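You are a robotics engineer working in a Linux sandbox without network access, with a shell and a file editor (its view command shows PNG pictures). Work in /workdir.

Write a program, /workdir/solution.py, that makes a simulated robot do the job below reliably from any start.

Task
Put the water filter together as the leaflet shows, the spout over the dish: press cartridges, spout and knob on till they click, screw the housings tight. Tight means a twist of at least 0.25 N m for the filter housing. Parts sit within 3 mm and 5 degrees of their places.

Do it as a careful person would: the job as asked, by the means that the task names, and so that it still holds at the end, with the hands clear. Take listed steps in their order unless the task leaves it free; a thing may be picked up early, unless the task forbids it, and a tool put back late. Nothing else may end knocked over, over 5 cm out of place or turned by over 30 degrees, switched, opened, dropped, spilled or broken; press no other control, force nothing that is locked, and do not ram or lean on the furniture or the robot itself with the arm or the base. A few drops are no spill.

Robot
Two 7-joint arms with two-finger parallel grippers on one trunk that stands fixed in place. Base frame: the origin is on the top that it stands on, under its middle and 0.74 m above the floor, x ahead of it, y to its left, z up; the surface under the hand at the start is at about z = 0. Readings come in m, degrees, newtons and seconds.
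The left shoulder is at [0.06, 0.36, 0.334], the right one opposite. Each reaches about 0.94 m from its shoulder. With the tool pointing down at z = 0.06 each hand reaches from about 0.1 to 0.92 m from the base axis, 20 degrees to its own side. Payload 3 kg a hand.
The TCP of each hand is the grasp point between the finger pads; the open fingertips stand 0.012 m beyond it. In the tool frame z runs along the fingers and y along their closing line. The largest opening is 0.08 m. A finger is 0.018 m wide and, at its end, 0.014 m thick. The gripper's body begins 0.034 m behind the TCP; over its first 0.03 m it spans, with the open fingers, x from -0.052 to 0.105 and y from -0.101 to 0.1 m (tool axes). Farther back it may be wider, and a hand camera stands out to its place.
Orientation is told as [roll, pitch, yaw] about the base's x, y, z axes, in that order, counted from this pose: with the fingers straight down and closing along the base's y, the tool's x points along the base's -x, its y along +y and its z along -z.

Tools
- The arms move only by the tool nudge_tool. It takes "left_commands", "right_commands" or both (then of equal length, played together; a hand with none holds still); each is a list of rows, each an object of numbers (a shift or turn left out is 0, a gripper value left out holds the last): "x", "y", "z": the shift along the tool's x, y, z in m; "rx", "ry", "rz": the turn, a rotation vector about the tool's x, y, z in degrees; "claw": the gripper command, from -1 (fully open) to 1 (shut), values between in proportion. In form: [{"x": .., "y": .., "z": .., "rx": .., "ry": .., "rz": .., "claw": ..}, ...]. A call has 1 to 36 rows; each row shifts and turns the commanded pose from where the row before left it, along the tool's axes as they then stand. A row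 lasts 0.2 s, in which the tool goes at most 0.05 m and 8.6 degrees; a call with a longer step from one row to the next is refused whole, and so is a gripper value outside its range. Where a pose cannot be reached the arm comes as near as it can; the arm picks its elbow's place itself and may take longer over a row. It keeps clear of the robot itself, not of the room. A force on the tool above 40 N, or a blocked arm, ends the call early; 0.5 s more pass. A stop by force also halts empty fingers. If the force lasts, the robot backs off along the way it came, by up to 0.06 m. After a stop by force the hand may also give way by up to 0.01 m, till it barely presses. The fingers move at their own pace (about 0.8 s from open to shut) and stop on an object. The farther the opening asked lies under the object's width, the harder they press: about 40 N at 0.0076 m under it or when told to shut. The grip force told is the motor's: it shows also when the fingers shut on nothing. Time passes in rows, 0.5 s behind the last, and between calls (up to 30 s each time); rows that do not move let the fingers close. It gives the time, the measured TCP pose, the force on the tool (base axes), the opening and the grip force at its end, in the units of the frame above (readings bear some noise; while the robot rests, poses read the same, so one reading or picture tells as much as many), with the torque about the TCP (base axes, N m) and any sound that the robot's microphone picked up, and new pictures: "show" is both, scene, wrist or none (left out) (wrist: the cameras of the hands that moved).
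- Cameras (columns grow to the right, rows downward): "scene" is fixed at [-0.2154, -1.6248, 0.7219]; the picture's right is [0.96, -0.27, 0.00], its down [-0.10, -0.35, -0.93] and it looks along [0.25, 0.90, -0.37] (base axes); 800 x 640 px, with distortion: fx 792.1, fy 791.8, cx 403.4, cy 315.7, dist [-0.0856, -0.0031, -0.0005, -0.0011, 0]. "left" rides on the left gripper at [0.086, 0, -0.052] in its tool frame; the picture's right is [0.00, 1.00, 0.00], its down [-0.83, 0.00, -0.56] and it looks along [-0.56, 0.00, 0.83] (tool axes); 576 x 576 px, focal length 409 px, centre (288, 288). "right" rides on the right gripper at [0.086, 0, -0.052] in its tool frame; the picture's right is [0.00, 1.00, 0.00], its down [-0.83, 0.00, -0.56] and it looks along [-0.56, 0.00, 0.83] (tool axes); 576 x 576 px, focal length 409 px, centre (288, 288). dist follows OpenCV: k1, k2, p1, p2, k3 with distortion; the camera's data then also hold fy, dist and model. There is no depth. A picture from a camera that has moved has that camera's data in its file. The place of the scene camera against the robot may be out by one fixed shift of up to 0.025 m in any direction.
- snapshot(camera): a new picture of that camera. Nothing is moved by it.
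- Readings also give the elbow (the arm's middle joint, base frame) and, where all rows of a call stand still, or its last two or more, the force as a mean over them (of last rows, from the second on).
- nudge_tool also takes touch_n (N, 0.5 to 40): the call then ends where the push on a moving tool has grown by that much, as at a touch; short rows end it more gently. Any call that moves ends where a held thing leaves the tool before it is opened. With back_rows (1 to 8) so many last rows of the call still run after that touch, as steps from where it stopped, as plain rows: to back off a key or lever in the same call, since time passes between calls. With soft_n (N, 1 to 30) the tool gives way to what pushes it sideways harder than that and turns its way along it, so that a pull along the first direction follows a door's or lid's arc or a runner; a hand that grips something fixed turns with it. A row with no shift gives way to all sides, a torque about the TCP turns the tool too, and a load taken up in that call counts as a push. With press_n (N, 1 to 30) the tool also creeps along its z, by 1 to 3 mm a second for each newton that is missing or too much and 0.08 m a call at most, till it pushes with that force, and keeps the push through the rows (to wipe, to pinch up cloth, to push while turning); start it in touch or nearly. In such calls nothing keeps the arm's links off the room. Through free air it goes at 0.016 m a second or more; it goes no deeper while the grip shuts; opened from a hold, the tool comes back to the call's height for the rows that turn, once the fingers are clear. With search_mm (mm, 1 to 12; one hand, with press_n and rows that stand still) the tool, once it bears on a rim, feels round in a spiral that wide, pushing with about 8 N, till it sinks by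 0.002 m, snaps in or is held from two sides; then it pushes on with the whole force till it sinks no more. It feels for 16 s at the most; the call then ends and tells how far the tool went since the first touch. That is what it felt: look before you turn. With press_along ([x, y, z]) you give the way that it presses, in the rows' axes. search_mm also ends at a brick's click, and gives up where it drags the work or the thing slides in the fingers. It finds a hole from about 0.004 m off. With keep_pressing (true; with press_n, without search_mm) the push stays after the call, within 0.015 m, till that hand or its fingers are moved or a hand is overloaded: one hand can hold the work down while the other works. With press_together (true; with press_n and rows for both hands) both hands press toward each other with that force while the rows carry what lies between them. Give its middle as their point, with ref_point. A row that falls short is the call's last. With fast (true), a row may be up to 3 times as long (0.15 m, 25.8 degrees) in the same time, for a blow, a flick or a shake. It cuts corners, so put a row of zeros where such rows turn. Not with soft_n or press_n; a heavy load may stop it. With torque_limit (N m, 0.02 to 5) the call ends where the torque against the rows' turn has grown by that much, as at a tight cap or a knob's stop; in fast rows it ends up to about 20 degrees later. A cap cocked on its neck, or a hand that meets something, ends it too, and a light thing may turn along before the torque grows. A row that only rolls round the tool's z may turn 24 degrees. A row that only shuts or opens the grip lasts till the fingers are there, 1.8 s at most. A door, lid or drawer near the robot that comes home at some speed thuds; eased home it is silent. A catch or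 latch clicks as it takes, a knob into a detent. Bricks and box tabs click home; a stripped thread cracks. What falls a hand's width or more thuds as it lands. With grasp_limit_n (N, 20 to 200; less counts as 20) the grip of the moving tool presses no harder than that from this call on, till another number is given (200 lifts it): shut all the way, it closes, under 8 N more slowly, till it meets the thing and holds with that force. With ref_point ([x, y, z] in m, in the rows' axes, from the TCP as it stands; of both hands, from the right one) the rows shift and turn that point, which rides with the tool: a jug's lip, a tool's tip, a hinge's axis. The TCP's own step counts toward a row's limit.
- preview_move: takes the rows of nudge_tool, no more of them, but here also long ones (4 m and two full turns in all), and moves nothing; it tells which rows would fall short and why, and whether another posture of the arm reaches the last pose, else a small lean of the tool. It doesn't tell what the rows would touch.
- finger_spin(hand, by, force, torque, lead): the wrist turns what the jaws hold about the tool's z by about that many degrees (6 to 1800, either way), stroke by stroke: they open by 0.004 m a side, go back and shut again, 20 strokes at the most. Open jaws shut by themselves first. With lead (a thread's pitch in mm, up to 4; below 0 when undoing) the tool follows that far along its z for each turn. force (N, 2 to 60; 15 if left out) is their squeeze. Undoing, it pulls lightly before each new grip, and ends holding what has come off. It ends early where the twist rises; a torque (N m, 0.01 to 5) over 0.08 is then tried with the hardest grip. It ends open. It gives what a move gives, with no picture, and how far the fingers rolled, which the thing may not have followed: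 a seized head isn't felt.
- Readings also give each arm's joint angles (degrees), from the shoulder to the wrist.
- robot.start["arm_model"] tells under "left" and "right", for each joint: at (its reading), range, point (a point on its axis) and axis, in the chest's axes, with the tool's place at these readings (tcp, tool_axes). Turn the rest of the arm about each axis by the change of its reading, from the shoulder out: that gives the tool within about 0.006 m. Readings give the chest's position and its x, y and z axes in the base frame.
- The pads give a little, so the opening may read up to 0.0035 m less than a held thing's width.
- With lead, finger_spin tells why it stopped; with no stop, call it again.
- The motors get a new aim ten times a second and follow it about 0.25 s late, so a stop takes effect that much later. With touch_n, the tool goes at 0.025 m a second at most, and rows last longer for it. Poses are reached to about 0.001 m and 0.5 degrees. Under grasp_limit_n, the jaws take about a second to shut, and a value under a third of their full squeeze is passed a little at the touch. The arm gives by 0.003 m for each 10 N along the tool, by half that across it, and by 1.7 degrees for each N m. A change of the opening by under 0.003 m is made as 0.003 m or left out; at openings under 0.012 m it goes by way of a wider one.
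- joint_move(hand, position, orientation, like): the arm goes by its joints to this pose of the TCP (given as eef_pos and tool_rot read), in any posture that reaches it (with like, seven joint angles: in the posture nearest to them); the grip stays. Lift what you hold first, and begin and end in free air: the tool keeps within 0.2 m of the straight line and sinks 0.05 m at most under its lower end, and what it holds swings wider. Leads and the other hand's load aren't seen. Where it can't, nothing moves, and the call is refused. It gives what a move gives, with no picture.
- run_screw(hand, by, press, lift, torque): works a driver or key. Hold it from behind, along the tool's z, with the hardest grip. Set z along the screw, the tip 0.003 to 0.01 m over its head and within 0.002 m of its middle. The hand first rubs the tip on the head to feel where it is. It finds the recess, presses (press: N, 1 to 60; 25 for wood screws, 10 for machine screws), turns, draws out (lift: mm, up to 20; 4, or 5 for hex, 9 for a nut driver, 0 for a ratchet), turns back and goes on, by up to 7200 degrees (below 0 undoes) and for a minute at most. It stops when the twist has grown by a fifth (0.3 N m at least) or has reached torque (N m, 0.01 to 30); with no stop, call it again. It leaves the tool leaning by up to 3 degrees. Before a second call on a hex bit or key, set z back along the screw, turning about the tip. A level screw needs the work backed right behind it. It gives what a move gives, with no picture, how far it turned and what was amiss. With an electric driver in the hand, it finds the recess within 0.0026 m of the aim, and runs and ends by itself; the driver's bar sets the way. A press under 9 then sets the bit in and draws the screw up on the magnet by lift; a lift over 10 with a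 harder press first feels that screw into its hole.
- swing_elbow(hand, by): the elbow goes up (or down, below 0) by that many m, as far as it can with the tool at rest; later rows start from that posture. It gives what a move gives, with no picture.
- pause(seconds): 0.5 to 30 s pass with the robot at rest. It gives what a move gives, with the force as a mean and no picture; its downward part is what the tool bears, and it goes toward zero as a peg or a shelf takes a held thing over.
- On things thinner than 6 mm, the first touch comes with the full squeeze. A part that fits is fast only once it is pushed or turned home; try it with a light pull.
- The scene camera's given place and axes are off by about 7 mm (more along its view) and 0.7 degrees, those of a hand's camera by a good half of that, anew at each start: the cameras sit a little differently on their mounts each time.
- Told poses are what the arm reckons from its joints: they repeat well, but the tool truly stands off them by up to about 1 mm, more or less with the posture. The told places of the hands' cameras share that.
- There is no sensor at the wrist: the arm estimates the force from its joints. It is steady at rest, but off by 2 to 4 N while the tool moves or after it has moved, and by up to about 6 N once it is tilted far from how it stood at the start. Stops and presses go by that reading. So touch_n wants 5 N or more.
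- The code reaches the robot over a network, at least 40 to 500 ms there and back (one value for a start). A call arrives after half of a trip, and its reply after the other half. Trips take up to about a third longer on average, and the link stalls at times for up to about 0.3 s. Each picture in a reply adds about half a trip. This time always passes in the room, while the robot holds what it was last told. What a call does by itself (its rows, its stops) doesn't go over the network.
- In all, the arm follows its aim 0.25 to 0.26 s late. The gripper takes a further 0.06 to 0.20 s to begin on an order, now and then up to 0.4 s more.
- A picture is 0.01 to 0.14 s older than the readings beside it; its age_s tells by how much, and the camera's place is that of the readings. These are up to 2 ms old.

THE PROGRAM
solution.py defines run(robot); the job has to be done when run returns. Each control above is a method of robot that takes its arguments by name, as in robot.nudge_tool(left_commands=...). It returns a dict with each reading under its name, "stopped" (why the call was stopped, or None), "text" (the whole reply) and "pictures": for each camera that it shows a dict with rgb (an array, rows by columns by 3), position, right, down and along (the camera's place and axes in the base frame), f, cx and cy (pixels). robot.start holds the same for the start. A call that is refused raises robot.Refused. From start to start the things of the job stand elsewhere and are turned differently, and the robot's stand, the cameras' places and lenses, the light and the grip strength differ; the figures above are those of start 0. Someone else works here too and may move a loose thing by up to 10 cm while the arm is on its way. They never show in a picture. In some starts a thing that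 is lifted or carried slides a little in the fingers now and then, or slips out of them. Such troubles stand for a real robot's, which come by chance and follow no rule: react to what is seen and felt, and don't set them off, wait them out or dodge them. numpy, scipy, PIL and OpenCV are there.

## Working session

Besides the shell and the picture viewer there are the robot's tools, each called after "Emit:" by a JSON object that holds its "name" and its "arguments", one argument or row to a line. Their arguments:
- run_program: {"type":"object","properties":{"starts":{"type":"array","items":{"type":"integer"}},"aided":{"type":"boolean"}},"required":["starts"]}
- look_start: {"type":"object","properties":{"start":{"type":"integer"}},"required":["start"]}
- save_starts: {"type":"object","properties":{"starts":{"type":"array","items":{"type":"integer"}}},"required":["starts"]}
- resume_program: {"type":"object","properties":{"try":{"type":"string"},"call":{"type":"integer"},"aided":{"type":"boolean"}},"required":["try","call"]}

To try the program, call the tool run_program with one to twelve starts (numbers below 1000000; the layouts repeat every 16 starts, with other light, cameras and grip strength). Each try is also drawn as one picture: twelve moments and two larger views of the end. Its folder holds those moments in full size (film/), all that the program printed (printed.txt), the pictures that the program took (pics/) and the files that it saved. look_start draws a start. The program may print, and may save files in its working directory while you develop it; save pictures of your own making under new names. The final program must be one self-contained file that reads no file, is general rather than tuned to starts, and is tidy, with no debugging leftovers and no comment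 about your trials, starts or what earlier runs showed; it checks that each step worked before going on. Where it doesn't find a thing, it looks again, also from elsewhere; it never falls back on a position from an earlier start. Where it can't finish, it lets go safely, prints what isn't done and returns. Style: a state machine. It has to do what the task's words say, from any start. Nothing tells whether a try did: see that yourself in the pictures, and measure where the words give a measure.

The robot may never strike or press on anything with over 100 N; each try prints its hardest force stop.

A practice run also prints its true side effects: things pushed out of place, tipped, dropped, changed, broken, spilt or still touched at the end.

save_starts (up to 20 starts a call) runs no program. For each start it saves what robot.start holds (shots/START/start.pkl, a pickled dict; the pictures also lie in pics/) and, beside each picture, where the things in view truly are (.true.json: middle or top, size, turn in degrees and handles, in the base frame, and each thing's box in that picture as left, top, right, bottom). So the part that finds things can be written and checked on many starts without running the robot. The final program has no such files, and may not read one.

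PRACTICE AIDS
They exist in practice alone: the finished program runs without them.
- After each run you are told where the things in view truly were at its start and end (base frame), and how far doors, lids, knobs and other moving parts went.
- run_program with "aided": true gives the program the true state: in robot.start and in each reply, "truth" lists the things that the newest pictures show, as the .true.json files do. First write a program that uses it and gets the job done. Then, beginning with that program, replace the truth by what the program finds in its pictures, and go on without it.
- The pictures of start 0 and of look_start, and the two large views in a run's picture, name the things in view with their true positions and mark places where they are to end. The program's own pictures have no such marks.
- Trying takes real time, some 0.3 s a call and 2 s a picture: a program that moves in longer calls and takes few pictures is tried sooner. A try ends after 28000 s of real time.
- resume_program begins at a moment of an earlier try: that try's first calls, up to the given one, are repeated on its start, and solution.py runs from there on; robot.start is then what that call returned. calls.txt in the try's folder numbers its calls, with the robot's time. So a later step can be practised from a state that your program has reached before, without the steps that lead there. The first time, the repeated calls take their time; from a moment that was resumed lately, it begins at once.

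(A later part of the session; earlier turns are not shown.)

```bash
cd /workdir; cat src/70_job.py
```

```text
# ---------------------------------------------------------------------------
# The job, as a state machine. Each state is a method that returns the next state.
# ---------------------------------------------------------------------------
class State(Enum):
    SURVEY = auto()
    CHOOSE = auto()
    APPROACH = auto()
    GRASP = auto()
    PUSH = auto()
    TAMP = auto()
    CARRY = auto()
    ALIGN = auto()
    SET_DOWN = auto()
    FIT = auto()
    PRESS = auto()
    SCREW = auto()
    RELEASE = auto()
    CHECK = auto()
    REVIEW = auto()
    LOOK_AGAIN = auto()
    RECOVER = auto()
    LEAVE = auto()
    END = auto()


MOST_SETBACKS, MOST_PLANS = 40, 120
TIGHT = 0.5
# Where the left camera stops to see the whole table (x, y, z, heading, lean); the right one mirrors it.
SURVEY_STOPS = ((0.30, 0.62, 0.50, 40, 42), (0.45, 0.36, 0.52, 0, 34), (0.38, 0.22, 0.50, -10, 52), (0.27, 0.08, 0.48, -60, 34),
                (0.42, 0.06, 0.52, -90, 34), (0.38, -0.10, 0.50, -20, 34), (0.40, 0.0, 0.50, 40, 34))


def survey_pose(side, x, y, z, heading, lean):
    rotation = turn(2, side * heading) @ turn(1, lean) @ TOOL_DOWN
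    return moved(rotation, [x, side * y, z] - origin(rotation @ Camera.MOUNT))


class Job:
    def __init__(self, robot):
        self.robot, self.world = robot, World()
        self.arms = [Arm(robot, hand) for hand in ("left", "right")]
        self.planner = Planner(self.world, self.arms)
        self.arm = self.plan = self.hold = self.place = self.goal = self.missing = self.last_seen = None
        self.setbacks = self.plans = self.dead_ends = 0
        self.replans = self.failed_tries = 0

    def run(self):
        state = State.SURVEY
        while state is not State.END:
            try:
                state = getattr(self, state.name.lower())()
            except (Halt, self.robot.Refused, ValueError, IndexError) as trouble:
                state = self.setback(trouble, State.END if state is State.LEAVE else State.RECOVER)
            if self.setbacks > MOST_SETBACKS and state is not State.END:
                state = State.LEAVE
        for seat in self.world.open_seats():
            print(f"Not done: a {seat.shape.name} isn't fitted.")

    def setback(self, trouble, state):
        self.setbacks += 1
        print(f"Setback: {trouble}")
        return state

    # Moving and looking.

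    def send_home(self, arm):
        if arm.parked:
            return
        self.arm = arm
        route = self.planner.route(arm, arm.park, arm.park, hand_balls(arm.width), self.planner.solids())
        if route:
            arm.follow(route)
        else:
            arm.go(in_the_open(arm.pose, LEVELS[-2]))
            arm.hop(arm.easiest(arm.park))

    def call_on(self, arm):
        """Gives the table to this arm."""
        for other in self.arms:
            if other is not arm:
                self.send_home(other)
        self.arm = arm

    def start_out(self, arm, goal, route, width=None):
        self.call_on(arm)
        self.goal = goal
        if width is not None:
            arm.grip(width)
        arm.follow(route, goal)

    def look_at(self, point, distance, count, leans=(0, 17, 34), arms=None):
        """Pictures of a point from several sides."""
        views = []
        for _ in range(count):
            found = self.planner.viewpoint(arms or self.arms, point, distance, leans, views)
            if found:
                self.start_out(*found)
                views.append(self.arm.look())
        return views

    def sweep(self, offset):
        """Pictures of the whole table from high above it."""
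        views = []
        for arm in self.arms:
            self.call_on(arm)
            self.send_home(arm)
            arm.grip(0.08)
            relief = find_hop(arm, arm.pose, arm.posture, arm.park, arm.park, hand_balls(0.08), self.planner.solids())
            if relief and arm.chain.strain(arm.posture) > 1.0:
                arm.follow(relief)
            for stop in SURVEY_STOPS:
                arm.travel(line(arm.pose, moved(survey_pose(arm.side, *stop), offset), 0.045), exactly=False)
                views.append(arm.look())
        return views

    def miss(self, part, place):
        """Gives up the part's known pose, to look for it round the place."""
        self.missing, self.last_seen, part.seat = part, place, None
        part.put(None)
        return State.LOOK_AGAIN

    def lose(self, part, trouble):
        return self.setback(f"the {part.shape.name} {trouble}", self.miss(part, part.middle))

    # The states.

    def survey(self):
        """Finds the base, the cameras' errors and all that is loose."""
        world, first = self.world, self.world.base.pose is None
        if first:
            for arm in self.arms:
                arm.go(raised(arm.pose, arm.park[2, 3]), 0.045)
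        views = self.sweep(0.03 * np.array([0, (self.dead_ends + 1) % 3 - 1, 0]))
        if first:
            world.find_base(views)
            if world.base.pose is None:
                return self.dead_end("the base isn't found")
        for thing in world.things[1:]:
            if thing.seat is None:
                thing.put(None)
        world.search(views)
        if first:
            world.read_labels(views)
            for arm in self.arms[::-1]:
                views += self.look_at(carry(world.base.pose, np.array([[0, 0.03, DECK]]))[0], 0.22, 3, (0,), [arm])
            world.base.put(calibrate(views, world.base.pose, world.solids(world.base))[0])
            for thing in world.things[1:]:
                if thing.pose is not None:
                    thing.put(world.settle(thing, thing.pose, views)[0])
        return State.CHOOSE

    def dead_end(self, trouble):
        self.dead_ends += 1
        self.planner.failures.clear()
        return self.setback(trouble, State.SURVEY if self.dead_ends < 4 else State.LEAVE)

    def choose(self):
        world = self.world
        self.plans += 1
        if self.plans > MOST_PLANS:
            return State.LEAVE
        if not world.open_seats():
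            return State.REVIEW
        if not world.due():
            return self.dead_end(f"no {world.open_seats()[0].shape.name} is found")
        self.plan = self.planner.next_plan()
        if self.plan is None:
            return self.dead_end(f"there is no way to the {world.due()[0].shape.name}")
        return State.TAMP if isinstance(self.plan, Tamp) else State.APPROACH

    def approach(self):
        """Brings the hand over the part and makes sure that it still lies as planned."""
        plan, world = self.plan, self.world
        arm, part = plan.arm, plan.part
        self.start_out(arm, plan.tool, plan.route, plan.opening)
        view = arm.look()
        pose, support = world.refit(part, part.pose, [view])
        if support < 0.3:
            return self.lose(part, "isn't where it was")
        self.goal = pose @ invert(part.pose) @ plan.tool
        part.put(pose)
        self.replans += 1
        if world.orient(part, [view]) < -0.2 or differ(self.goal, plan.tool, 0.006 * self.replans, 6 * self.replans):
            return State.CHOOSE
        self.replans = 0
        arm.go(moved(self.goal, APPROACH * UP))
        if arm.feel(self.goal) > 0.003:
            raise Halt("the fingers met something")
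        return State.PUSH if isinstance(plan, Push) else State.GRASP

    def grasp(self):
        arm, plan = self.arm, self.plan
        arm.grip(0)
        if not arm.holds(plan.grip.width):
            raise Halt(f"the {plan.part.shape.name} isn't in the fingers")
        self.hold, self.place, self.failed_tries, arm.clicked = plan.grip.tool, plan.part.pose, 0, False
        if plan.part.shape is HOUSING and plan.target.seat and plan.target.seat is self.world.stuck_on(plan.part):
            self.place = self.world.seat_pose(plan.target.seat)
            return State.SCREW
        arm.go(moved(self.goal, APPROACH * UP), 0.015)
        return State.CARRY

    def push(self):
        arm, plan = self.arm, self.plan
        start, way = origin(arm.pose), unit(plan.offset)
        plan.part.set_aside += 1
        arm.feel(moved(self.goal, plan.offset), force=15)
        place = plan.part.middle + origin(arm.pose) - start
        arm.go(moved(arm.pose, -0.008 * way))
        arm.rise(APPROACH)
        return self.miss(plan.part, place)

    def tamp(self):
        arm, plan = self.plan.arm, self.plan
        self.start_out(arm, plan.tool, plan.route, plan.opening)
        arm.go(plan.tool)
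        arm.feel(moved(plan.tool, -0.028 * UP), 0.003, 12)
        arm.go(moved(plan.tool, 0.03 * UP))
        plan.part.seat = plan.seat
        plan.part.put(self.world.seat_pose(plan.seat))
        return State.CHECK

    def carry(self):
        """Brings the part over its target; where that keeps going wrong, over the table, to be taken anew."""
        arm, plan, planner = self.arm, self.plan, self.planner
        solids = planner.solids(plan.part)
        wanted = [] if plan.target.seat and self.failed_tries > 2 else [plan.target]
        for target in itertools.chain(wanted, planner.fallbacks(plan.part, solids)):
            costs = planner.placings(arm, plan.part, self.hold, plan.grip, target, solids)
            found = planner.carry_route(arm, plan.part, self.hold, plan.grip, target, costs, solids)
            if found:
                plan.target, (self.place, route) = target, found
                self.goal = self.place @ self.hold
                arm.follow(route, self.goal)
                return State.ALIGN
        self.put_down_here()
        return self.lose(plan.part, "can't be carried on")

    def align(self):
        """Sees how the part sits in the fingers, and where its seat is in the same picture."""
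        arm, part, seat, world = self.arm, self.plan.part, self.plan.target.seat, self.world
        if not arm.holds(self.plan.grip.width):
            raise Halt(f"the {part.shape.name} has left the fingers")
        view, planned = arm.look(), self.goal
        pose, support = locate(part.shape, arm.pose @ invert(self.hold), [view], [], IN_HAND, arm.pose)
        if support > 0.3:
            self.hold = invert(pose) @ arm.pose
        self.goal = self.place @ self.hold
        if differ(self.goal, planned, 0.012, 8):
            return self.setback(f"the {part.shape.name} has slid in the fingers", State.CARRY)
        if seat is None:
            return State.SET_DOWN
        blockers = world.solids(part) + [solid.placed(pose) for solid in part.shape.solids]
        base, support = fit(BASE, world.base.pose, [view], blockers, (0.001, 0.001, 0.001, 1e-3, 1e-3, 0.003), search=0.003)
        if support > 0.4:
            self.goal = moved(self.goal, origin(base @ shift(*seat.place)) - origin(world.seat_pose(seat)))
        return State.FIT

    def set_down(self):
        """An early touch is tried again elsewhere; if it comes there too, the part sits lower in the fingers than it seems."""
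        arm, part = self.arm, self.plan.part
        arm.go(moved(self.goal, self.plan.target.hover * UP))
        if self.lower(0.02, -0.006) > 0.008 and not self.failed_tries:
            raise Halt("the place isn't free")
        part.set_aside += upright(part.pose) == upright(self.place)
        part.put(self.place)
        self.let_go()
        return State.CHECK

    def lower(self, near, last):
        """Lowers the held part to so far above its goal, slowly once it is near, or till it touches. Returns its height."""
        if self.arm.feel(moved(self.goal, near * UP), 0.004, 6) < 0.002:
            self.arm.feel(moved(self.goal, last * UP), 0.0015, 6)
        return self.height()

    def height(self):
        """How far the held part still is above its goal."""
        return self.arm.pose[2, 3] - self.goal[2, 3]

    def put_down_here(self):
        self.arm.feel(moved(self.arm.pose, -self.arm.pose[2, 3] * UP))
        self.plan.part.put(self.arm.pose @ invert(self.hold))
        self.let_go()

    def let_go(self):
        self.hold = None
        self.arm.grip(release_width(self.plan.grip))
        self.arm.go(backed(self.arm.pose, RETREAT), 0.015)

    def fit(self):
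        """Lowers the part onto its seat, feeling for the way in where it stays on a rim."""
        arm, shape, seat = self.arm, self.plan.part.shape, self.plan.target.seat
        arm.go(moved(self.goal, seat.hover * UP))
        if self.lower(0.025, 0 if shape is RING else -0.002) > seat.entered and shape is not RING:
            arm.press(10, search_mm=4)
        if shape not in (RING, HOUSING, DISH):
            return State.PRESS
        if self.height() > seat.entered:
            raise Halt(f"the {shape.name} doesn't go onto its seat")
        return State.SCREW if shape is HOUSING else State.RELEASE

    def press(self):
        """Presses harder and harder till the part clicks; with more than a steady push only where it is past the rims."""
        arm = self.arm
        for force in (15, 22, 30, 30):
            if not arm.clicked:
                arm.press(force)
        for step in (0.0008, 0.0016, 0.003):
            if not arm.clicked and self.height() < self.plan.target.seat.entered:
                arm.feel(moved(arm.pose, -0.024 * UP), step, 40)
        if not arm.clicked:
            raise Halt(f"the {self.plan.part.shape.name} doesn't click")
        return State.RELEASE

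    def screw(self):
        """Screws the housing down till it is tight. One that gets tight too soon, or not at all, is taken off again."""
        arm, start = self.arm, self.height()
        tight = arm.twist(1100, TIGHT) or arm.twist(700, TIGHT)
        if tight and start - self.height() > 0.005:
            return State.RELEASE
        arm.twist(-1400, 2 * TIGHT)
        raise Halt("the housing doesn't screw down")

    def release(self):
        part, seat = self.plan.part, self.plan.target.seat
        part.seat = seat
        part.put(moved(self.place, -seat.let_go * UP))
        self.let_go()
        return State.CHECK

    def check(self):
        """Looks whether the part stays where it was let go."""
        part, world = self.plan.part, self.world
        if part.seat and part.shape not in (RING, DISH):
            if world.sits(part, [self.arm.look()]) or world.sits(part, self.look_at(part.middle, 0.25, 2)):
                return State.CHOOSE
            return self.lose(part, "doesn't stay on its seat")
        pose, support = world.settle(part, part.pose, [self.arm.look()])
        if support < 0.3:
            return self.lose(part, "isn't where it was put")
        if part.seat and length(origin(pose) - origin(part.pose)) < 0.003 and pose[2, 2] > 0.996:
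            return State.CHOOSE
        part.put(pose)
        if part.seat:
            part.seat = None
            return self.setback(f"the {part.shape.name} isn't on its seat", State.CHOOSE)
        return State.CHOOSE

    def review(self):
        """Looks whether the parts that a hand could have knocked off are still in their places."""
        world = self.world
        views = self.look_at(carry(world.base.pose, np.array([[*RECESS, 0.06]]))[0], 0.3, 3, (0, 17))
        for part in world.parts:
            if views and part.shape in (DISH, SPOUT, KNOB) and not world.sits(part, views):
                return self.lose(part, "has left its seat")
        return State.LEAVE

    def look_again(self):
        """Looks for what is missing, first where it was last seen."""
        self.world.search(self.look_at(self.last_seen, 0.36, 3, (17, 34)))
        return State.SURVEY if self.missing.pose is None else State.CHOOSE

    def recover(self):
        """Draws the hand back after a move that went wrong."""
        arm = self.arm
        if self.goal is not None:
            self.planner.note_failure(arm, self.goal)
        self.goal = None
        if self.hold is not None and arm.holds(self.plan.grip.width):
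            if arm.clicked and self.plan.target.seat:
                return State.RELEASE
            self.failed_tries += 1
            arm.go(raised(arm.pose, (self.place @ self.hold)[2, 3] + self.plan.target.hover), 0.015)
            return State.CARRY
        dropped, self.hold = self.hold, None
        if self.plan and arm is self.plan.arm:
            arm.grip(self.plan.opening)
        arm.go(raised(arm.pose, min(arm.pose[2, 3] + APPROACH, 0.25)), 0.015)
        if self.plan is None or self.plan.part.pose is None:
            return State.SURVEY
        if dropped is not None:
            self.plan.part.put(arm.pose @ invert(dropped))
        if self.plan.part.seat or length(origin(arm.pose) - self.plan.part.middle) > 0.15:
            return State.CHOOSE
        return self.miss(self.plan.part, self.plan.part.middle * [1, 1, 0])

    def leave(self):
        """Puts down what is still held and takes both hands away."""
        if self.hold is not None:
            self.put_down_here()
        for arm in self.arms:
            self.send_home(arm)
        return State.END


def run(robot):
    Job(robot).run()
```

```bash
cd /workdir; cat src/60_arm.py src/62_routes.py src/64_grips.py
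```

```text
# ---------------------------------------------------------------------------
# One arm: its body, its readings and its moves.
# ---------------------------------------------------------------------------
class Halt(Exception):
    """A move didn't go as planned; the text tells how."""


PALM = np.vstack([
    balls_at((-0.012, 0.012), np.linspace(-0.095, 0.095, 11), -0.042, 0.011),
    balls_at(0, np.linspace(-0.08, 0.08, 5), -0.075, 0.031), balls_at(0, (-0.065, 0.065), -0.128, 0.034),
    [(-0.04, 0, -0.064, 0.022), (0.094, 0, -0.064, 0.026), (0.06, 0, -0.08, 0.015)],
    balls_at(0, 0, (-0.13, -0.17, -0.21, -0.25), 0.05)])
FINGER_BALLS = np.vstack([
    balls_at((-0.008, 0.008), (0.001, 0.013), 0.011, 0.001), balls_at((-0.004, 0.004), (0.005, 0.009), 0.006, 0.005),
    [(0, 0.007, -0.003, 0.009), (0, 0.01, -0.014, 0.01), (0, 0.014, -0.026, 0.013)]])
# The right arm's links; the left arm is its mirror image.
LINK_BALLS = {
    2: np.array([(0, 0, -0.1, 0.065), (0.0825, 0.055, 0, 0.065), (0.0825, -0.055, 0, 0.065)]),
    3: np.array([(-0.0825, 0.09, 0, 0.065)]),
    4: np.array([(0, 0, -0.23, 0.065), (0, 0.05, -0.16, 0.05), (0, 0.08, -0.08, 0.04), (0, 0.07, 0, 0.055)]),
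    5: np.array([(0, 0, 0, 0.058), (0.05, 0.01, 0, 0.055)])}

BODY_GUARD = np.vstack([balls_at(0, (-0.055, 0, 0.055), -0.055, 0.157), balls_at(0, 0, (-0.14, -0.2), 0.16), [(0.086, 0, -0.052, 0.118)]])


def near_body(tools):
    """Whether the hand is nearer to an arm's column than the robot allows."""
    x, y, z, room = np.moveaxis(carry_balls(tools, BODY_GUARD), -1, 0)
    return ((np.hypot(x - 0.06, np.abs(y) - 0.36) < room) & (z < 0.45)).any(-1)


def hand_balls(width):
    finger = FINGER_BALLS + [0, width / 2, 0, 0]
    return np.vstack([finger, finger * [1, -1, 1, 1], PALM])


def tips_height(tools, width):
    balls = carry_balls(tools, hand_balls(width)[:-len(PALM)])
    return (balls[..., 2] - balls[..., 3]).min(-1)


class Arm:
    def __init__(self, robot, hand):
        self.robot, self.hand, self.side = robot, hand, 1 if hand == "left" else -1
        self.chain = Chain(robot.start["arm_model"][hand], np.array(robot.start["chest position"]))
        self.camera, self.clicked = Camera(), False
        self.park = shift(0.25, 0.72 * self.side, 0.46) @ turn(2, 50 * self.side) @ TOOL_DOWN
        self.read(robot.start)

    def read(self, reply):
        rotation = Rotation.from_euler("xyz", reply[f"{self.hand}_tool_rot"], degrees=True).as_matrix()
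        self.pose = make_pose(reply[f"{self.hand}_eef_pos"], rotation) @ TOOL_DOWN
        self.posture = self.chain.posture(np.array(reply[f"{self.hand}_joint angles"]))
        self.width = reply[f"{self.hand}_width"]
        heard = reply.get("text", "").partition("heard:")[2].partition("\n")[0]
        if "snap" in heard or "pop" in heard:
            self.clicked = heard.rfind("snap") > heard.rfind("pop")
        return reply

    @property
    def parked(self):
        return length(origin(self.pose) - origin(self.park)) < 0.05

    def easiest(self, pose):
        postures = self.chain.solve(pose)
        return postures[self.chain.strain(postures).argmin()]

    def link_balls(self, postures):
        frames = self.chain.frames(postures)
        return np.concatenate([carry_balls(frames[..., i, :, :], balls * [1, 1 if i % 2 else -self.side, 1, 1])
                               for i, balls in LINK_BALLS.items()], -2)

    def rows(self, poses):
        steps = invert(np.concatenate([self.pose[None], poses[:-1]])) @ poses
        numbers = np.hstack([origin(steps), np.degrees(turn_between(np.eye(4), steps))])
        return [dict(zip(("x", "y", "z", "rx", "ry", "rz"), row)) for row in numbers.tolist()]

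    def nudge(self, rows, **options):
        return self.read(self.robot.nudge_tool(**{f"{self.hand}_commands": rows}, **options))

    def in_reach(self, poses, *onward):
        """Asks the robot whether the arm can follow the poses without meeting its own body."""
        marks = np.unique(np.linspace(0, len(poses) - 1, 24).round().astype(int))
        reply = self.robot.preview_move(**{f"{self.hand}_commands": self.rows(np.array([*poses[marks], *onward]))})
        return "every row is in reach" in reply["text"]

    def travel(self, poses, exactly=True):
        rows = self.rows(poses) + [{}, {}]
        for first in range(0, len(rows), 36):
            reply = self.nudge(rows[first:first + 36])
            if reply["stopped"]:
                raise Halt(reply["stopped"])
        if exactly and differ(self.pose, poses[-1], 0.012, 3.5):
            raise Halt("the arm fell short")

    def go(self, pose, step=0.03):
        self.travel(line(self.pose, pose, step))

    def rise(self, height):
        self.go(moved(self.pose, height * UP))

    def follow(self, route, *onward):
        """Takes the route, after making sure that the arm can go on to the poses behind it."""
        for leg in route.legs:
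            last = leg is route.legs[-1]
            if last and route.hop is not None:
                for posture in np.linspace(self.posture, route.hop, 1 + math.ceil(np.abs(route.hop - self.posture).max()))[1:]:
                    self.hop(posture)
            if not self.in_reach(leg, *onward * last):
                raise Halt("the way is out of reach")
            self.travel(leg)

    def hop(self, posture):
        """Changes to another posture, high above the table."""
        pose = self.chain.tool(posture)
        angles = Rotation.from_matrix((pose @ TOOL_DOWN)[:3, :3]).as_euler("xyz", degrees=True)
        reply = self.read(self.robot.joint_move(hand=self.hand, position=origin(pose).tolist(), orientation=angles.tolist(),
                                                like=self.chain.readings(posture).tolist()))
        if reply["stopped"]:
            raise Halt(reply["stopped"])

    def feel(self, pose, step=0.01, force=7):
        """Moves to the pose or until the hand meets something. Returns how far it fell short."""
        step = max(step, length(origin(pose) - origin(self.pose)) / 30)
        self.nudge(self.rows(line(self.pose, pose, step)), touch_n=force)
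        return float(length(origin(pose) - origin(self.pose)))

    def press(self, force, **options):
        """Presses straight down, then takes most of the strain off the arm again."""
        self.nudge([{}] * 8, press_n=force, press_along=(-UP @ self.pose[:3, :3]).tolist(), **options)
        if not options:
            self.nudge(self.rows(moved(self.pose, 0.0002 * force * UP)[None]))

    def twist(self, degrees, torque):
        """Turns a housing along its thread. Returns whether it stopped at that torque."""
        reply = self.robot.finger_spin(hand=self.hand, by=degrees, force=15, torque=torque, lead=math.copysign(3, degrees))
        return "rose to the torque" in self.read(reply)["text"]

    def grip(self, width):
        self.nudge([{"claw": float(np.clip(1 - width / 0.04, -1, 1))}, {}])

    def holds(self, width):
        return self.width > 0.002 and abs(self.width - width) < 0.0045

    def look(self):
        picture = self.robot.snapshot(camera=self.hand)["pictures"][self.hand]
        return View(picture, self.camera, self.pose, self.width)
# ---------------------------------------------------------------------------
# Routes: up, round the shoulder and down again, as low as is safe.
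# ---------------------------------------------------------------------------
LEVELS = (0.0, 0.16, 0.24, 0.33, 0.43)
APPROACH, RETREAT = 0.06, 0.05


@dataclass
class Route:
    """Legs are rows of poses. A posture between two legs is taken by a move of the joints."""
    legs: list
    posture: np.ndarray
    cost: float
    hop: np.ndarray = None


def backed(tool, distance):
    return tool @ shift(z=-distance)


def raised(pose, level):
    return moved(pose, np.maximum(0.0, level - pose[..., 2, 3:]) * UP)


def in_the_open(pose, level):
    """The pose raised to the level, and drawn away from a shoulder that it is near and from the trunk."""
    wrist = (origin(pose) - 0.1 * pose[..., :3, 2]) * [1, 1, 0]
    away = wrist - [0.06, 0, 0] - np.copysign([0, 0.36, 0], wrist)
    aside = np.maximum(0.0, 0.3 - length(away))[..., None] * unit(unit(away) + [0.5, 0, 0])
    forward = np.maximum(0.0, 0.18 - length(wrist + aside))[..., None] * [1, 0, 0]
    return moved(raised(pose, level), aside + 2 * forward)


def heading_and_lean(pose):
    rotation = Rotation.from_matrix((pose @ TOOL_DOWN)[:3, :3])
    heading = 2 * math.atan2(*rotation.as_quat()[2:])
    return heading, (Rotation.from_rotvec(-heading * UP) * rotation).as_rotvec()


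def arc(start, end, centre, swing, count):
    """Poses that go round the centre while the tool's heading changes by the swing."""
    share = np.linspace(0, 1, count + 1)[1:]
    first, last = (complex(*(origin(pose) - centre)[:2]) for pose in (start, end))
    flat = (abs(first) + share * (abs(last) - abs(first))) * np.exp(1j * (np.angle(first) + share * np.angle(last / first)))
    (heading, lean), (_, last_lean) = heading_and_lean(start), heading_and_lean(end)
    leans = make_pose(np.zeros((count, 3)), Rotation.from_rotvec(lean + share[:, None] * (last_lean - lean)).as_matrix())
    return (shift(centre[0] + flat.real, centre[1] + flat.imag, start[2, 3] + share * (end[2, 3] - start[2, 3]))
            @ spin(2, heading + share * swing) @ leans @ TOOL_DOWN)


def straight(start, end, count):
    return moved(start, np.linspace(0, 1, count + 1)[1:, None] * (origin(end) - origin(start)))


def thinned(start, poses):
    """As few of the poses as the longest rows allow."""
    kept = [start]
    for pose, following in zip(poses, poses[1:]):
        if length(origin(following) - origin(kept[-1])) > 0.046 or length(turn_between(kept[-1], following)) > 0.14:
            kept.append(pose)
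    return polyline(kept + [poses[-1]], 0.047, 8.2)


def follow_clear(arm, posture, paths, balls, solids, margins, wanted=-1.0):
    """Follows each path from the posture.

    Returns the postures and a cost: infinite where the arm leaves its range or comes
    nearer to the solids than the margins, else growing as it comes nearer than is wanted.
    """
    postures = arm.chain.follow(np.broadcast_to(posture, paths.shape[:-3] + (7,)), paths)
    slack = arm.chain.slack(postures).min(-1)
    good = (slack > min(3.0, arm.chain.slack(np.asarray(posture)).min() - 1)) & (postures[..., 3].max(-1) < -0.5)
    good &= ~near_body(paths[:, 2:]).any(-1)
    costs = np.full(len(paths), np.inf)
    if good.any():
        gaps = clearance(solids, carry_balls(paths[good], balls)).min(-1)
        link_gaps = clearance(solids, arm.link_balls(postures[good])).min(-1)
        clear = (gaps > margins) & (link_gaps > np.minimum(link_gaps[:, :1] - 0.005, 0))
        costs[good] = np.where(clear, 60 * np.maximum(wanted - np.minimum(gaps, link_gaps), 0), np.inf).sum(-1)
    return postures, costs


def find_route(arm, start, posture, entry, end, balls, solids):
    """A way from the start to the entry from which the arm can go on straight to the end, or None."""
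    swing = wrap(heading_and_lean(entry)[0] - heading_and_lean(start)[0])
    first_gap = clearance(solids, carry_balls(start, balls)).min()
    lowest = min(start[2, 3], entry[2, 3])
    levels = [level for level in LEVELS if level == 0 or level > lowest]
    for swing in (swing, swing - math.copysign(2 * np.pi, swing)):
        count = 3 + math.ceil(max(abs(swing) / 0.12, length(origin(entry) - origin(start)) / 0.025,
                                  length(turn_between(start, entry)) / 0.1))
        tops = [(in_the_open(start, level), in_the_open(entry, level)) for level in levels]
        paths = np.stack([np.concatenate([
            straight(start, leaving, 7), arc(leaving, coming, arm.chain.shoulder, swing, count),
            straight(coming, entry, 7), straight(entry, end, 3), straight(end, backed(end, RETREAT), 2)]) for leaving, coming in tops])
        margins = np.repeat([min(first_gap, 0) - 0.002, 0.002, 0, -1], [7, count, 7, 5])
        postures, costs = follow_clear(arm, posture, paths, balls, solids, margins, np.repeat([-1, 0.02, -1], [7, count, 12]))
        costs += arm.chain.strain(postures[:, -5:]).max(1) + 2 * np.array(levels) + 0.15 * abs(swing)
        best = costs.argmin()
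        if np.isfinite(costs[best]):
            corners = [start, *paths[best, [6, 6 + count]]]
            legs = [thinned(corner, leg) for corner, leg in zip(corners, np.split(paths[best, :-5], [7, 7 + count]))]
            return Route([np.concatenate(legs)], postures[best, -3], costs[best])
    return None


def find_hop(arm, start, posture, entry, end, balls, solids):
    """A way that takes the best posture for the end high above the table, or None."""
    leaving, coming = in_the_open(start, LEVELS[-1]), in_the_open(entry, LEVELS[-1])
    first_gap = clearance(solids, carry_balls(start, balls)).min()
    rise, blocked = follow_clear(arm, posture, straight(start, leaving, 10)[None], balls, solids, min(first_gap, 0) - 0.002)
    if blocked[0]:
        return None
    postures = arm.chain.solve(end)
    clear = clearance(solids, arm.link_balls(np.nan_to_num(postures))).min(-1) > 0
    strains = np.where(clear, arm.chain.strain(postures), np.inf)
    best = np.argsort(strains)[:min(12, np.isfinite(strains).sum())]
    if not len(best):
        return None
    back = np.concatenate([[end, backed(end, RETREAT), end], straight(end, entry, 3), straight(entry, coming, 10)])
    tops, blocked = follow_clear(arm, postures[best], np.stack([back] * len(best)), balls, solids, np.repeat([-1, 0], [6, 10]))
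    for i in np.flatnonzero(blocked == 0):
        swing = np.linspace(rise[0, -1], tops[i, -1], 24)
        tools = arm.chain.tool(swing)
        gaps = clearance(solids, np.concatenate([carry_balls(tools, balls), arm.link_balls(swing)[:, 4:]], 1))
        if gaps.min() > 0.03 and not near_body(tools).any():
            return Route([line(start, leaving, 0.045), line(coming, entry, 0.045)], postures[best[i]], strains[best[i]] + 2.0, tops[i, -1])
    return None
# ---------------------------------------------------------------------------
# The ways to hold each part.
# ---------------------------------------------------------------------------
@dataclass(eq=False)
class Grip:
    """The tool's pose in the part's frame and the width it holds, and whether the part can be fitted or stood up so."""
    tool: np.ndarray
    width: float
    cost: float
    fits: bool = False
    stands: bool = True

    @property
    def openings(self):
        return min(self.width + 0.022, 0.08), self.width + 0.009


def both_ways(place, tilt, width, cost, fits=False, azimuth=0):
    """Two grips at a place, the hand leaning by the tilt toward -x, with the camera toward the foot or away from it."""
    tool = turn(2, azimuth) @ shift(*place) @ turn(1, -tilt) @ TOOL_DOWN
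    return [Grip(tool, width, cost, fits), Grip(tool @ turn(2, 180), width, cost + 0.3 * (tilt > 40), fits)]


def side_grips(shape, heights, tilts, width, lift=0.002, cost=0.0, azimuth=0):
    """Grips across a lying part that leave the palm clear of it; the first height and tilt are the best."""
    grips = [grip for i, z in enumerate(heights) for tilt in tilts for grip in both_ways(
        (-lift, 0, z), tilt, width, cost + 0.15 * i + abs(tilt - tilts[0]) / 120, azimuth=azimuth)]
    return [grip for grip in grips if clearance(shape.solids, carry_balls(grip.tool, PALM)).min() > -0.002]


RING_WALL = (0.0265, 0.004)


def ring_grips():
    """Across the ring's wall, the fingertips just clear of the table."""
    return [grip for tilt, z in ((0, 0.016), (12, 0.0175), (25, 0.0165), (40, 0.0168)) for side in ((1, -1) if tilt else (1,))
            for grip in both_ways((0, RING_WALL[0], z), side * tilt, 0.005, tilt / 10, tilt < 20)]


def spout_grips():
    """From the top when it stands; across the collar, the tube or the hook, as deep as the table allows, when it lies on either side."""
    grips = both_ways((-0.002, 0, 0.125), 0, 0.008, 0, True)
    grips[0].cost += 3  # The hook would hide the collar from the camera.
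    for azimuth, (lie, _) in zip((-90, 90), SPOUT.lies):
        across = (side_grips(SPOUT, [0.02], (90, 110, 70), 0.026, 0.003, 1.0, azimuth)
                  + side_grips(SPOUT, (0.09, 0.105, 0.072, 0.054), (80, 70, 90), 0.008, 0.002, 0, azimuth))
        for bend in (30, 60, 90, 120, 150):
            spot = lie @ SPOUT.loop @ turn(1, -bend) @ shift(0.028)
            plumb = moved(spin(2, math.atan2(spot[1, 2], spot[0, 2])), origin(spot) + 0.002 * UP) @ TOOL_DOWN
            across += [Grip(invert(lie) @ plumb @ turn(2, half), 0.008, 2 + bend / 100, stands=False) for half in (0, 180)]
        for grip in across:
            lift = 0.0012 - tips_height(lie @ grip.tool, 0.03)
            grips += [grip] + [replace(grip, tool=invert(lie) @ shift(z=lift) @ lie @ grip.tool, cost=grip.cost + 60 * lift)] * int(lift > 0)
    return grips


def cylinder_grips(shape):
    width, top = 2 * shape.radius, shape.height
    if shape in (DISH, KNOB):
        low = 0.0215 if shape is DISH else 0.017
        grips = [grip for tilt in (0, 10, 20, 32, 45, 58)
                 for grip in both_ways((0, 0, max(low, tilt / 2300) + (tilt > 0) * 0.002), tilt, width, tilt / 30, tilt < 40)]
        return grips + side_grips(shape, [top / 2], (90, 70, 110, 45, 135), width, 0.003, 1.0) + [
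            Grip(shape.flipped @ grip.tool, width, grip.cost + 1) for grip in grips]
    if shape is HOUSING:
        grips = both_ways((0, 0, top - 0.006), 0, width - 0.001, 0, True)[:1]
    else:
        grips = (both_ways((0, 0, top - 0.0335), 0, width, 0, True)[:1] + both_ways((0, 0, top - 0.018), 0, width, 1.5, True)[:1]
                 + both_ways((0, 0, top - 0.018), 20, width, 2, True))
    heights = (top - 0.016, top - 0.03, top / 2, 0.03, 0.016)
    by_the_ends = [grip for z, tilts in ((top - 0.008, (40, 30)), (0.008, (140, 150)))
                   for grip in side_grips(shape, [z], tilts, width, 0.004, 2.0)]
    return grips + side_grips(shape, heights, (48, 60, 75, 90, 105, 120, 132), width) + by_the_ends


GRIPS = {RING: ring_grips(), SPOUT: spout_grips(), **{shape: cylinder_grips(shape) for shape in [HOUSING, DISH, KNOB] + CARTRIDGES}}
```

```bash
cd /workdir; cat src/66_planning.py
```

```text
# ---------------------------------------------------------------------------
# Planning what to move next, with which hand and where to.
# ---------------------------------------------------------------------------
AWKWARD = 6.5
STRADDLE = 0.05
HEADINGS = turn(2, np.arange(0, 360, 15))


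@dataclass
class Target:
    """The poses at which a part may be let go, their costs, and from how far above it is lowered."""
    places: np.ndarray
    costs: np.ndarray
    hover: float
    seat: Seat = None


@dataclass
class Transfer:
    arm: Arm
    part: Thing
    tool: np.ndarray
    grip: Grip
    opening: float
    target: Target
    route: Route


@dataclass
class Push:
    arm: Arm
    part: Thing
    tool: np.ndarray
    offset: np.ndarray
    route: Route
    opening: float = 0.0


@dataclass
class Tamp:
    arm: Arm
    part: Thing
    tool: np.ndarray
    seat: Seat
    route: Route
    opening: float = STRADDLE


def upright(pose):
    return pose[2, 2] > 0.8


def grip_frames(part):
    """The poses of the part that its grips may refer to. A leaning ring is taken at its high side, where the fingers level it."""
    if part.shape is SPOUT:
        return part.pose[None]
    frames = respun(part.pose) @ HEADINGS
    if part.shape is not RING or not 0.5 < part.pose[2, 2] < 0.985:
        return frames
    walls = frames @ shift(0, *RING_WALL)
    walls = walls[np.argsort(-walls[:, 2, 3])[:3]]
    return make_pose(origin(walls) - 0.001 * UP, spin(2, np.arctan2(-walls[:, 0, 1], walls[:, 1, 1]))[:, :3, :3]) @ invert(shift(0, *RING_WALL))


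def slid(part, offset):
    """Where a push leaves the part. The spout swings round to trail behind its hook."""
    if part.shape is not SPOUT:
        return moved(part.pose, offset)
    loop, angle = origin(part.pose @ SPOUT.loop), np.angle(complex(*part.pose[:2, 2]) / complex(*offset[:2]))
    swing = 2 * math.atan(math.tan(angle / 2) * math.exp(-length(offset) / 0.11)) - angle
    return moved(spin(2, swing) @ moved(part.pose, -loop), loop + offset)


def in_the_hook(part, tools):
    """The tools with their shut fingertips in the spout's hook, just above the table, and a cost for each."""
    tools = moved(tools, origin(part.pose @ SPOUT.loop) * [1, 1, 0] - origin(backed(tools, -0.008)))
    return moved(tools, (0.0015 - tips_height(tools, 0))[:, None] * UP), 0


def behind(part, way, tools):
    """The tools with their shut fingertips near the middle of a cylinder's rear end, and a cost for each."""
    tools = moved(tools, part.middle - origin(backed(tools, -0.008)))
    balls = carry_balls(tools, hand_balls(0))
    axis = part.pose[:3, 2] * np.sign(part.pose[:3, 2] @ way)
    ahead = (balls[..., :3] - part.middle) @ axis
    off_axis = balls[..., :3] - part.middle - ahead[..., None] * axis
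    hollow = part.shape is HOUSING and part.pose[:3, 2] @ way > 0
    meets = np.abs(length(off_axis) - part.shape.radius * hollow) < balls[..., 3] / 2 + (0.003 if hollow else part.shape.radius)
    ahead = np.where(meets, ahead + balls[..., 3], -1)
    first = ahead > ahead.max(1, keepdims=True) - 0.001
    off_centre = length((off_axis * first[..., None]).sum(1) / first.sum(1)[:, None] * [1, 1, 0.3])
    return moved(tools, -(part.shape.height / 2 + 0.006 + np.maximum(ahead.max(1), 0))[:, None] * axis), 150 * off_centre


def release_width(grip):
    return min(grip.width + (0.01 if grip.fits else 0.024), 0.08)


def tightness(balls, tools, solids, offsets):
    """A cost for how closely the hand passes the solids at these poses, and shifted from them; infinite on contact."""
    costs = np.zeros(len(tools))
    for offset in offsets:
        live = np.flatnonzero(np.isfinite(costs))
        gaps = clearance(solids, carry_balls(offset(tools[live]), balls), 0.015)
        costs[live] += np.where(gaps.min(-1, initial=1) > 0.0003, 0.04 * ((1 - gaps / 0.015) ** 2).sum(-1), np.inf)
    return costs


def from_above(top):
    return [lambda tools, rise=rise: moved(tools, rise * UP) for rise in (0, 0.012, top / 2, top)]


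def backing_off():
    return [lambda tools, distance=distance: backed(tools, distance) for distance in (0, 0.02, RETREAT)]


def arm_costs(arm, tools, costs, solids, most=100):
    """Adds the strain of the best clear posture to the lowest costs; the others become infinite."""
    reach = length(origin(backed(tools, 0.207)) - arm.chain.shoulder)
    costs = np.where((reach > 0.18) & (reach < 0.8) & ~near_body(tools), costs, np.inf)
    best = np.argsort(costs + 4 * np.maximum(np.abs(reach - 0.52) - 0.15, 0))[:min(most, np.isfinite(costs).sum())]
    total = np.full(len(tools), np.inf)
    if len(best):
        postures = arm.chain.solve(tools[best], 30)
        strains = arm.chain.strain(postures)
        usable = np.isfinite(strains) & (strains <= np.sort(strains, 1)[:, 15:16])
        usable[usable] = clearance(solids, arm.link_balls(postures[usable])).min(-1) > 0
        strains = np.where(usable, strains, np.inf)
        easiest = np.argsort(strains, 1)[:, :3]
        postures = np.nan_to_num(np.take_along_axis(postures, easiest[..., None], 1))
        entries = moved(tools[best], APPROACH * UP)
        way_out = np.stack([tools[best], entries, in_the_open(entries, 0)], 1)[:, None]
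        strains = np.maximum(np.take_along_axis(strains, easiest, 1), arm.chain.strain(arm.chain.follow(postures, way_out)).max(-1))
        total[best] = costs[best] + strains.min(1)
    return total


def cheapest(costs, count):
    return np.argsort(costs)[:min(count, np.isfinite(costs).sum())]


class Planner:
    def __init__(self, world, arms):
        self.world, self.arms = world, arms
        self.failures = []

    def solids(self, *without):
        return self.world.solids(*without) + self.world.bounds()

    def note_failure(self, arm, tool):
        self.failures.append((arm, tool))

    def bad_luck(self, arm, tools):
        """A cost for poses like those that have gone wrong."""
        costs = np.zeros(len(tools))
        for failed_arm, failed in self.failures:
            if failed_arm is arm:
                costs += 2 * ((length(origin(tools) - origin(failed)) < 0.02) & (length(turn_between(failed, tools)) < 0.4))
        return np.where(costs > 5, np.inf, costs)

    def effort(self, arm, tools):
        return self.bad_luck(arm, tools) + 0.4 * arm.parked + 0.1 * length(turn_between(arm.pose, tools))

    def route(self, arm, entry, end, balls, solids, start=None, posture=None, loaded=False):
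        start, posture = (arm.pose, arm.posture) if start is None else (start, posture)
        best = find_route(arm, start, posture, entry, end, balls, solids)
        if best is None or not loaded and best.cost > 3:
            hop = find_hop(arm, start, posture, entry, end, balls, solids)
            if hop is not None and (best is None or hop.cost < best.cost):
                hop.cost += 3 * loaded
                return hop
        return best

    def ways_to(self, arms, tools, costs, rise, width, solids):
        """Yields an arm, a pose and the route to so far above it, the best first."""
        options = [(cost, arm, tool) for arm in arms for cost, tool in zip(arm_costs(
            arm, tools, costs + self.effort(arm, tools), solids), tools) if np.isfinite(cost)]
        for _, arm, tool in sorted(options, key=lambda option: option[0])[:14]:
            route = self.route(arm, moved(tool, rise * UP), tool, hand_balls(width), solids)
            if route:
                yield arm, tool, route

    def viewpoint(self, arms, point, distance, leans, taken=()):
        """An arm, its pose and its route for a clear view of the point, from another side than the views already taken; or None."""
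        solids = self.solids()
        rotations = np.concatenate([HEADINGS[::2] @ turn(1, lean) @ TOOL_DOWN for lean in leans])
        cameras = rotations @ Camera.MOUNT
        eyes = point - distance * cameras[:, :3, 2]
        tools = moved(rotations, eyes - origin(cameras))
        hidden = [any(solid.hides(eye, point[None], 0.06)[0] for solid in solids) for eye in eyes]
        costs = 5.0 * np.array(hidden) + 5 * tightness(hand_balls(0.08) + [0, 0, 0, 0.015], tools, solids, backing_off())
        for view in taken:
            costs += 4 * np.exp(-(length(turn_between(view.tool, tools)) / 1.0) ** 2)
        return next(self.ways_to(arms, tools, costs, 0, 0.08, solids), None)

    # Where a part may go.

    def spots(self, part, room, solids):
        """Free places on the table, spread out, the handiest first."""
        middle = origin(self.world.base.pose)
        points = np.stack(grid(np.arange(0.19, 0.62, 0.02), middle[1] + np.arange(-0.42, 0.53, 0.02), [0.015]), -1)
        solids = [solid for solid in solids if solid is not TABLE] + self.world.ghosts(None)
        gaps = clearance(solids, np.insert(points, 3, 0, 1), 0.16)
        reach = np.min([length((points - arm.chain.shoulder)[:, :2]) for arm in self.arms], 0)
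        costs = 2 * length(points - part.middle) + length(points - middle) + 25 * np.maximum(room + 0.04 - gaps, 0)
        costs = np.where((gaps > room) & (reach > 0.32) & (reach < 0.62), costs, np.inf)
        chosen = []
        while len(chosen) < 8 and np.isfinite(costs).any():
            i = costs.argmin()
            chosen.append((points[i] * [1, 1, 0], costs[i]))
            costs[length(points - points[i]) < 0.1] = np.inf
        return chosen

    def on_table(self, part, lies, room, solids):
        """The target of setting the part down in the open in one of these ways (pose, cost), best with its head to the robot."""
        spots = self.spots(part, room, solids)
        places = np.reshape([moved(HEADINGS @ lie, spot) for spot, _ in spots for lie, _ in lies], (-1, 4, 4))
        costs = np.repeat([cost + extra for _, cost in spots for _, extra in lies], len(HEADINGS))
        if part.shape is not SPOUT:
            shoulders = [0.06, 0, 0] + np.copysign([0, 0.36, 0], origin(places))
            costs = costs + 2 * np.maximum((places[:, :2, 2] * unit(origin(places) - shoulders)[:, :2]).sum(1) + 0.3, 0)
        return Target(places, costs, 0.035)

    def fallbacks(self, part, solids):
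        """For a part that can't be brought to its target: the open table, then the place that it came from."""
        yield self.on_table(part, [(UPRIGHT, 0)] + [(lie, 1) for lie, _ in part.shape.lies], 0.07, solids)
        yield Target(part.pose[None], np.zeros(1), 0.035)

    def at_seat(self, seat):
        pose = moved(self.world.seat_pose(seat), seat.let_go * UP)
        places = pose[None] if seat.shape is SPOUT else pose @ HEADINGS
        return Target(places, np.zeros(len(places)), seat.hover, seat)

    def taken(self, part, target, without):
        """Whether another loose part lies in the way down to the seat."""
        solids = [solid for other in self.world.loose() if other is not part and other not in without for solid in other.solids]
        poses = moved(target.places[0], np.linspace(-target.seat.let_go, target.hover, 8)[:, None] * UP)
        return clearance(solids, carry_balls(poses, part.shape.balls)).min() < 0

    # How to hold it at both ends.

    def picks(self, part, grips, solids):
        """The grips that the hand has room for, as arrays: grip's index, tool's pose, opening, cost."""
        poses = grip_frames(part)
        lifted = carry_balls(moved(part.pose, np.arange(0.006, 0.06, 0.006)[:, None] * UP), part.shape.balls)
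        free = clearance(solids, lifted).min() > -0.005 or self.world.stuck_on(part) is not None
        rows = []
        for i, grip in enumerate(grips):
            tools = poses @ grip.tool
            usable = (tools[:, 2, 2] < 0.05) & free
            for extra, opening in zip((0, 0.6), grip.openings):
                live = np.flatnonzero(usable)
                costs = tightness(hand_balls(opening), tools[live], solids, from_above(APPROACH)) if len(live) else []
                rows += [(i, tools[k], opening, grip.cost + extra + cost + 3 * abs(tools[k, 2, 1]))
                         for k, cost in zip(live, costs) if np.isfinite(cost)]
                usable[live[np.isfinite(costs)]] = False
        return [np.array(column) for column in zip(*rows)]

    def placings(self, arm, part, hold, grip, target, solids):
        """The cost of each of the target's places for a part that is held so (the tool's pose in its frame)."""
        tools = target.places @ hold
        costs = target.costs + self.bad_luck(arm, tools) + np.where(tools[:, 2, 2] < 0.1, 0, np.inf)
        costs += np.where(grip.stands | (target.places[:, 2, 2] < 0.8), 0, np.inf)
        costs += 8 * np.maximum(tools[:, 2, 2] + 0.5, 0) * (part.shape is not SPOUT)
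        for width, offsets in ((grip.width, from_above(target.hover)), (release_width(grip), backing_off())):
            live = np.isfinite(costs)
            costs[live] += tightness(hand_balls(width), tools[live], solids, offsets)
        if target.seat and part.shape is HOUSING:
            costs += tightness(hand_balls(grip.width + 0.008), tools, solids, from_above(0.02)).max()
        return arm_costs(arm, tools, costs, solids)

    def carry_route(self, arm, part, hold, grip, target, costs, solids, start=None, posture=None):
        """The best place for the held part and the route there, or None."""
        tools = target.places @ hold
        balls = np.vstack([hand_balls(grip.width), carry_balls(invert(hold), part.shape.balls)])
        now = arm.pose if start is None else start
        costs = costs + 0.3 * length(turn_between(now, tools))
        found = []
        for i in cheapest(costs, 10):
            route = self.route(arm, moved(tools[i], target.hover * UP), tools[i], balls, solids, start, posture, True)
            if route is not None:
                found.append((costs[i] + route.cost, target.places[i], route))
                if len(found) > 2 or found[-1][0] < 2 * costs[i] + 1:
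                    break
        return min(found, key=lambda entry: entry[0])[1:] if found else None

    def transfer(self, part, target, without, routed=True, limit=np.inf):
        """The best way to bring the part to the target, or None. Unless routed, tells only whether there is room."""
        solids = self.solids(part, *without)
        grips = [grip for grip in GRIPS[part.shape] if grip.fits or not target.seat]
        picks = self.picks(part, grips, solids)
        if not picks or not len(target.places) or target.seat and self.taken(part, target, without):
            return None
        indices, tools, openings, costs = picks
        placing, options = {}, []
        for arm in self.arms:
            fetching = arm_costs(arm, tools, costs + self.effort(arm, tools), solids, 250)
            usable = 0
            for i in dict.fromkeys(indices[cheapest(fetching, len(fetching))]):
                placing[arm, i] = self.placings(arm, part, grips[i].tool, grips[i], target, solids)
                if np.isfinite(placing[arm, i]).any():
                    if not routed:
                        return True
                    options += [(fetching[k] + placing[arm, i].min() + 0.3 * rank, arm, k)
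                                for rank, k in enumerate(cheapest(np.where(indices == i, fetching, np.inf), 5))]
                    usable += 1
                    if usable > 6:
                        break
        for _, arm, k in sorted((option for option in options if option[0] < limit), key=lambda option: option[0])[:20]:
            grip = grips[indices[k]]
            route = self.route(arm, moved(tools[k], APPROACH * UP), tools[k], hand_balls(openings[k]), solids + part.solids)
            if route is None:
                continue
            lifted = moved(tools[k], APPROACH * UP)
            posture = arm.chain.follow(route.posture, straight(tools[k], lifted, 3))[-1]
            if self.carry_route(arm, part, grip.tool, grip, target, placing[arm, indices[k]], solids, lifted, posture):
                return Transfer(arm, part, tools[k], grip, openings[k], target, route)
        return None

    # What can be done with a part.

    def tamp(self, ring, seat, without):
        """Presses down a ring that sticks round its neck, with one finger on its high side."""
        solids = self.solids(ring, *without)
        tools = self.world.seat_pose(seat) @ HEADINGS @ shift(z=RING.height + 0.012) @ TOOL_DOWN
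        costs = 4 * np.abs(tools[:, :2, 0] @ unit(ring.pose[:2, 2]))
        costs += tightness(hand_balls(STRADDLE + 0.002), tools, solids, from_above(APPROACH))
        for arm, tool, route in self.ways_to(self.arms, moved(tools, 0.028 * UP), costs, APPROACH, STRADDLE, solids):
            return Tamp(arm, ring, tool, seat, route)
        return None

    def advance(self, part, without=(), routed=True):
        """Fits an upright part; stands a lying one up; lays one down that stands on its head."""
        if part.shape is RING and self.world.stuck_on(part):
            return self.tamp(part, self.world.stuck_on(part), without)
        if upright(part.pose):
            plans = (self.transfer(part, self.at_seat(seat), without, routed) for seat in self.world.seats_for(part))
            return next((plan for plan in plans if plan), None)
        if part.pose[2, 2] < -0.8:
            lies = [(part.shape.lying, 0)] + [(part.shape.leaning(90 + lean), 2) for lean in (25, -25)]
        else:
            lies = [(UPRIGHT, 0)] + [(part.shape.leaning(lean), 2) for lean in (25, -25) if part.shape in (KNOB, DISH)]
        target = self.on_table(part, lies, 0.065, self.solids(part, *without))
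        return self.transfer(part, target, without, routed, np.inf if part.set_aside or part.shape is SPOUT else AWKWARD)

    def set_aside(self, part, without=(), routed=True):
        """Moves a part into the open, lying as it does."""
        if part.set_aside > 3:
            return None
        pose = part.pose if part.shape is SPOUT else respun(part.pose)
        lie = max((lie for lie, _ in part.shape.lies), key=lambda lie: lie[2, :3] @ pose[2, :3])
        room = 0.045 + (part.shape.radius if upright(part.pose) and part.shape is not SPOUT else part.shape.height / 2)
        return self.transfer(part, self.on_table(part, [(lie, 0)], room, self.solids(*without)), without, routed)

    def push(self, part, without=(), routed=True):
        """Slides a lying part with shut fingers till there is room to take it: a cylinder along its axis, the spout by its hook."""
        if part.shape.height < 0.05 or abs(part.pose[2, 2]) > 0.3 or part.set_aside > 6:
            return None
        solids, probe = self.solids(part, *without), Thing(part.shape)
        axis = unit(part.pose[:3, 2] * [1, 1, 0])
        if part.shape is SPOUT:
            ways = [way for way in HEADINGS[::2, :3, 0] if way @ axis > -0.1]
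        else:
            ways = [side * way for way in (axis, *self.world.base.pose[:3, :2].T) for side in (1, -1) if abs(way @ axis) > 0.8]
        for distance in np.arange(0.03, 0.3, 0.02):
            for way in list(ways):
                probe.put(slid(part, distance * way))
                blocked = clearance(solids, carry_balls(moved(probe.pose, 0.004 * UP), part.shape.balls)).min() < -0.004
                if blocked or probe.middle[0] < 0.08 or abs(probe.middle[1] - self.world.base.middle[1]) > 0.52:
                    ways = [other for other in ways if other is not way]
                elif self.can_take(probe, solids):
                    plan = self.pushing(part, way, distance + (0.035 if part.shape is SPOUT else 0.015), solids)
                    if plan:
                        return plan
                    ways = [other for other in ways if other is not way]
        return None

    def pushing(self, part, way, distance, solids):
        """The best way to slide the part so far."""
        lean, azimuth, roll = grid((0, 15, 30, 42, 52, 60), np.arange(0, 360, 22.5), np.arange(0, 360, 45))
        tools = turn(2, np.degrees(math.atan2(way[1], way[0])) + azimuth) @ turn(1, lean) @ turn(2, roll) @ TOOL_DOWN
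        tools = tools[(lean > 0) | (azimuth == 0)]
        tools, costs = in_the_hook(part, tools) if part.shape is SPOUT else behind(part, way, tools)
        along = [lambda tools, share=share: moved(tools, share * distance * way) for share in np.linspace(0.1, 1, 10)]
        costs += (tightness(hand_balls(0), tools, solids + part.solids, from_above(APPROACH))
                  + tightness(hand_balls(0), tools, solids, along) / 3 + 3 * (1 + tools[:, 2, 2]))
        for arm, tool, route in self.ways_to(self.arms, tools, costs, APPROACH, 0, solids + part.solids):
            if not follow_clear(arm, route.posture, line(tool, moved(tool, distance * way))[None], PALM, solids, 0)[1][0]:
                return Push(arm, part, tool, (distance + 0.006) * way, route)
        return None

    # Which of them comes next.

    def can_take(self, part, solids):
        picks = self.picks(part, GRIPS[part.shape], solids)
        return bool(picks) and any(np.isfinite(arm_costs(arm, picks[1], picks[3], solids)).any() for arm in self.arms)

    def shut_in(self, part):
        """Whether the parts that are fitted before it would leave the hands no room to take it."""
        return not self.can_take(part, self.solids(*self.world.loose()) + self.world.ghosts(part))

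    def in_the_way(self, part, action):
        """The fewest loose parts that must go before the action can be done; None if that wouldn't help."""
        others = sorted((other for other in self.world.loose() if other is not part),
                        key=lambda other: -length(other.middle - part.middle))
        if not action(part, others, False):
            return None
        for other in list(others):
            rest = [kept for kept in others if kept is not other]
            others = rest if action(part, rest, False) else others
        return others[::-1]

    def free_up(self, part, actions, depth=2):
        """The first of the actions that can be done, or else the first step toward making room for one."""
        for action in actions:
            plan = action(part)
            if not plan and depth:
                plans = (self.free_up(other, (self.set_aside, self.push), depth - 1)
                         for other in self.in_the_way(part, action) or [])
                plan = next((plan for plan in plans if plan), None)
            if plan:
                return plan
        return None

    def next_plan(self):
        due = self.world.due()
        if due[0].shape is not RING:
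            for part in self.world.loose():
                plan = self.shut_in(part) and self.free_up(part, (self.set_aside, self.push))
                if plan:
                    return plan
        due.sort(key=lambda part: (not upright(part.pose), length(part.middle - self.world.base.middle)))
        plans = itertools.chain((self.advance(part) for part in due),
                                (self.free_up(part, (self.advance, self.set_aside, self.push)) for part in due))
        return next((plan for plan in plans if plan), None)
```

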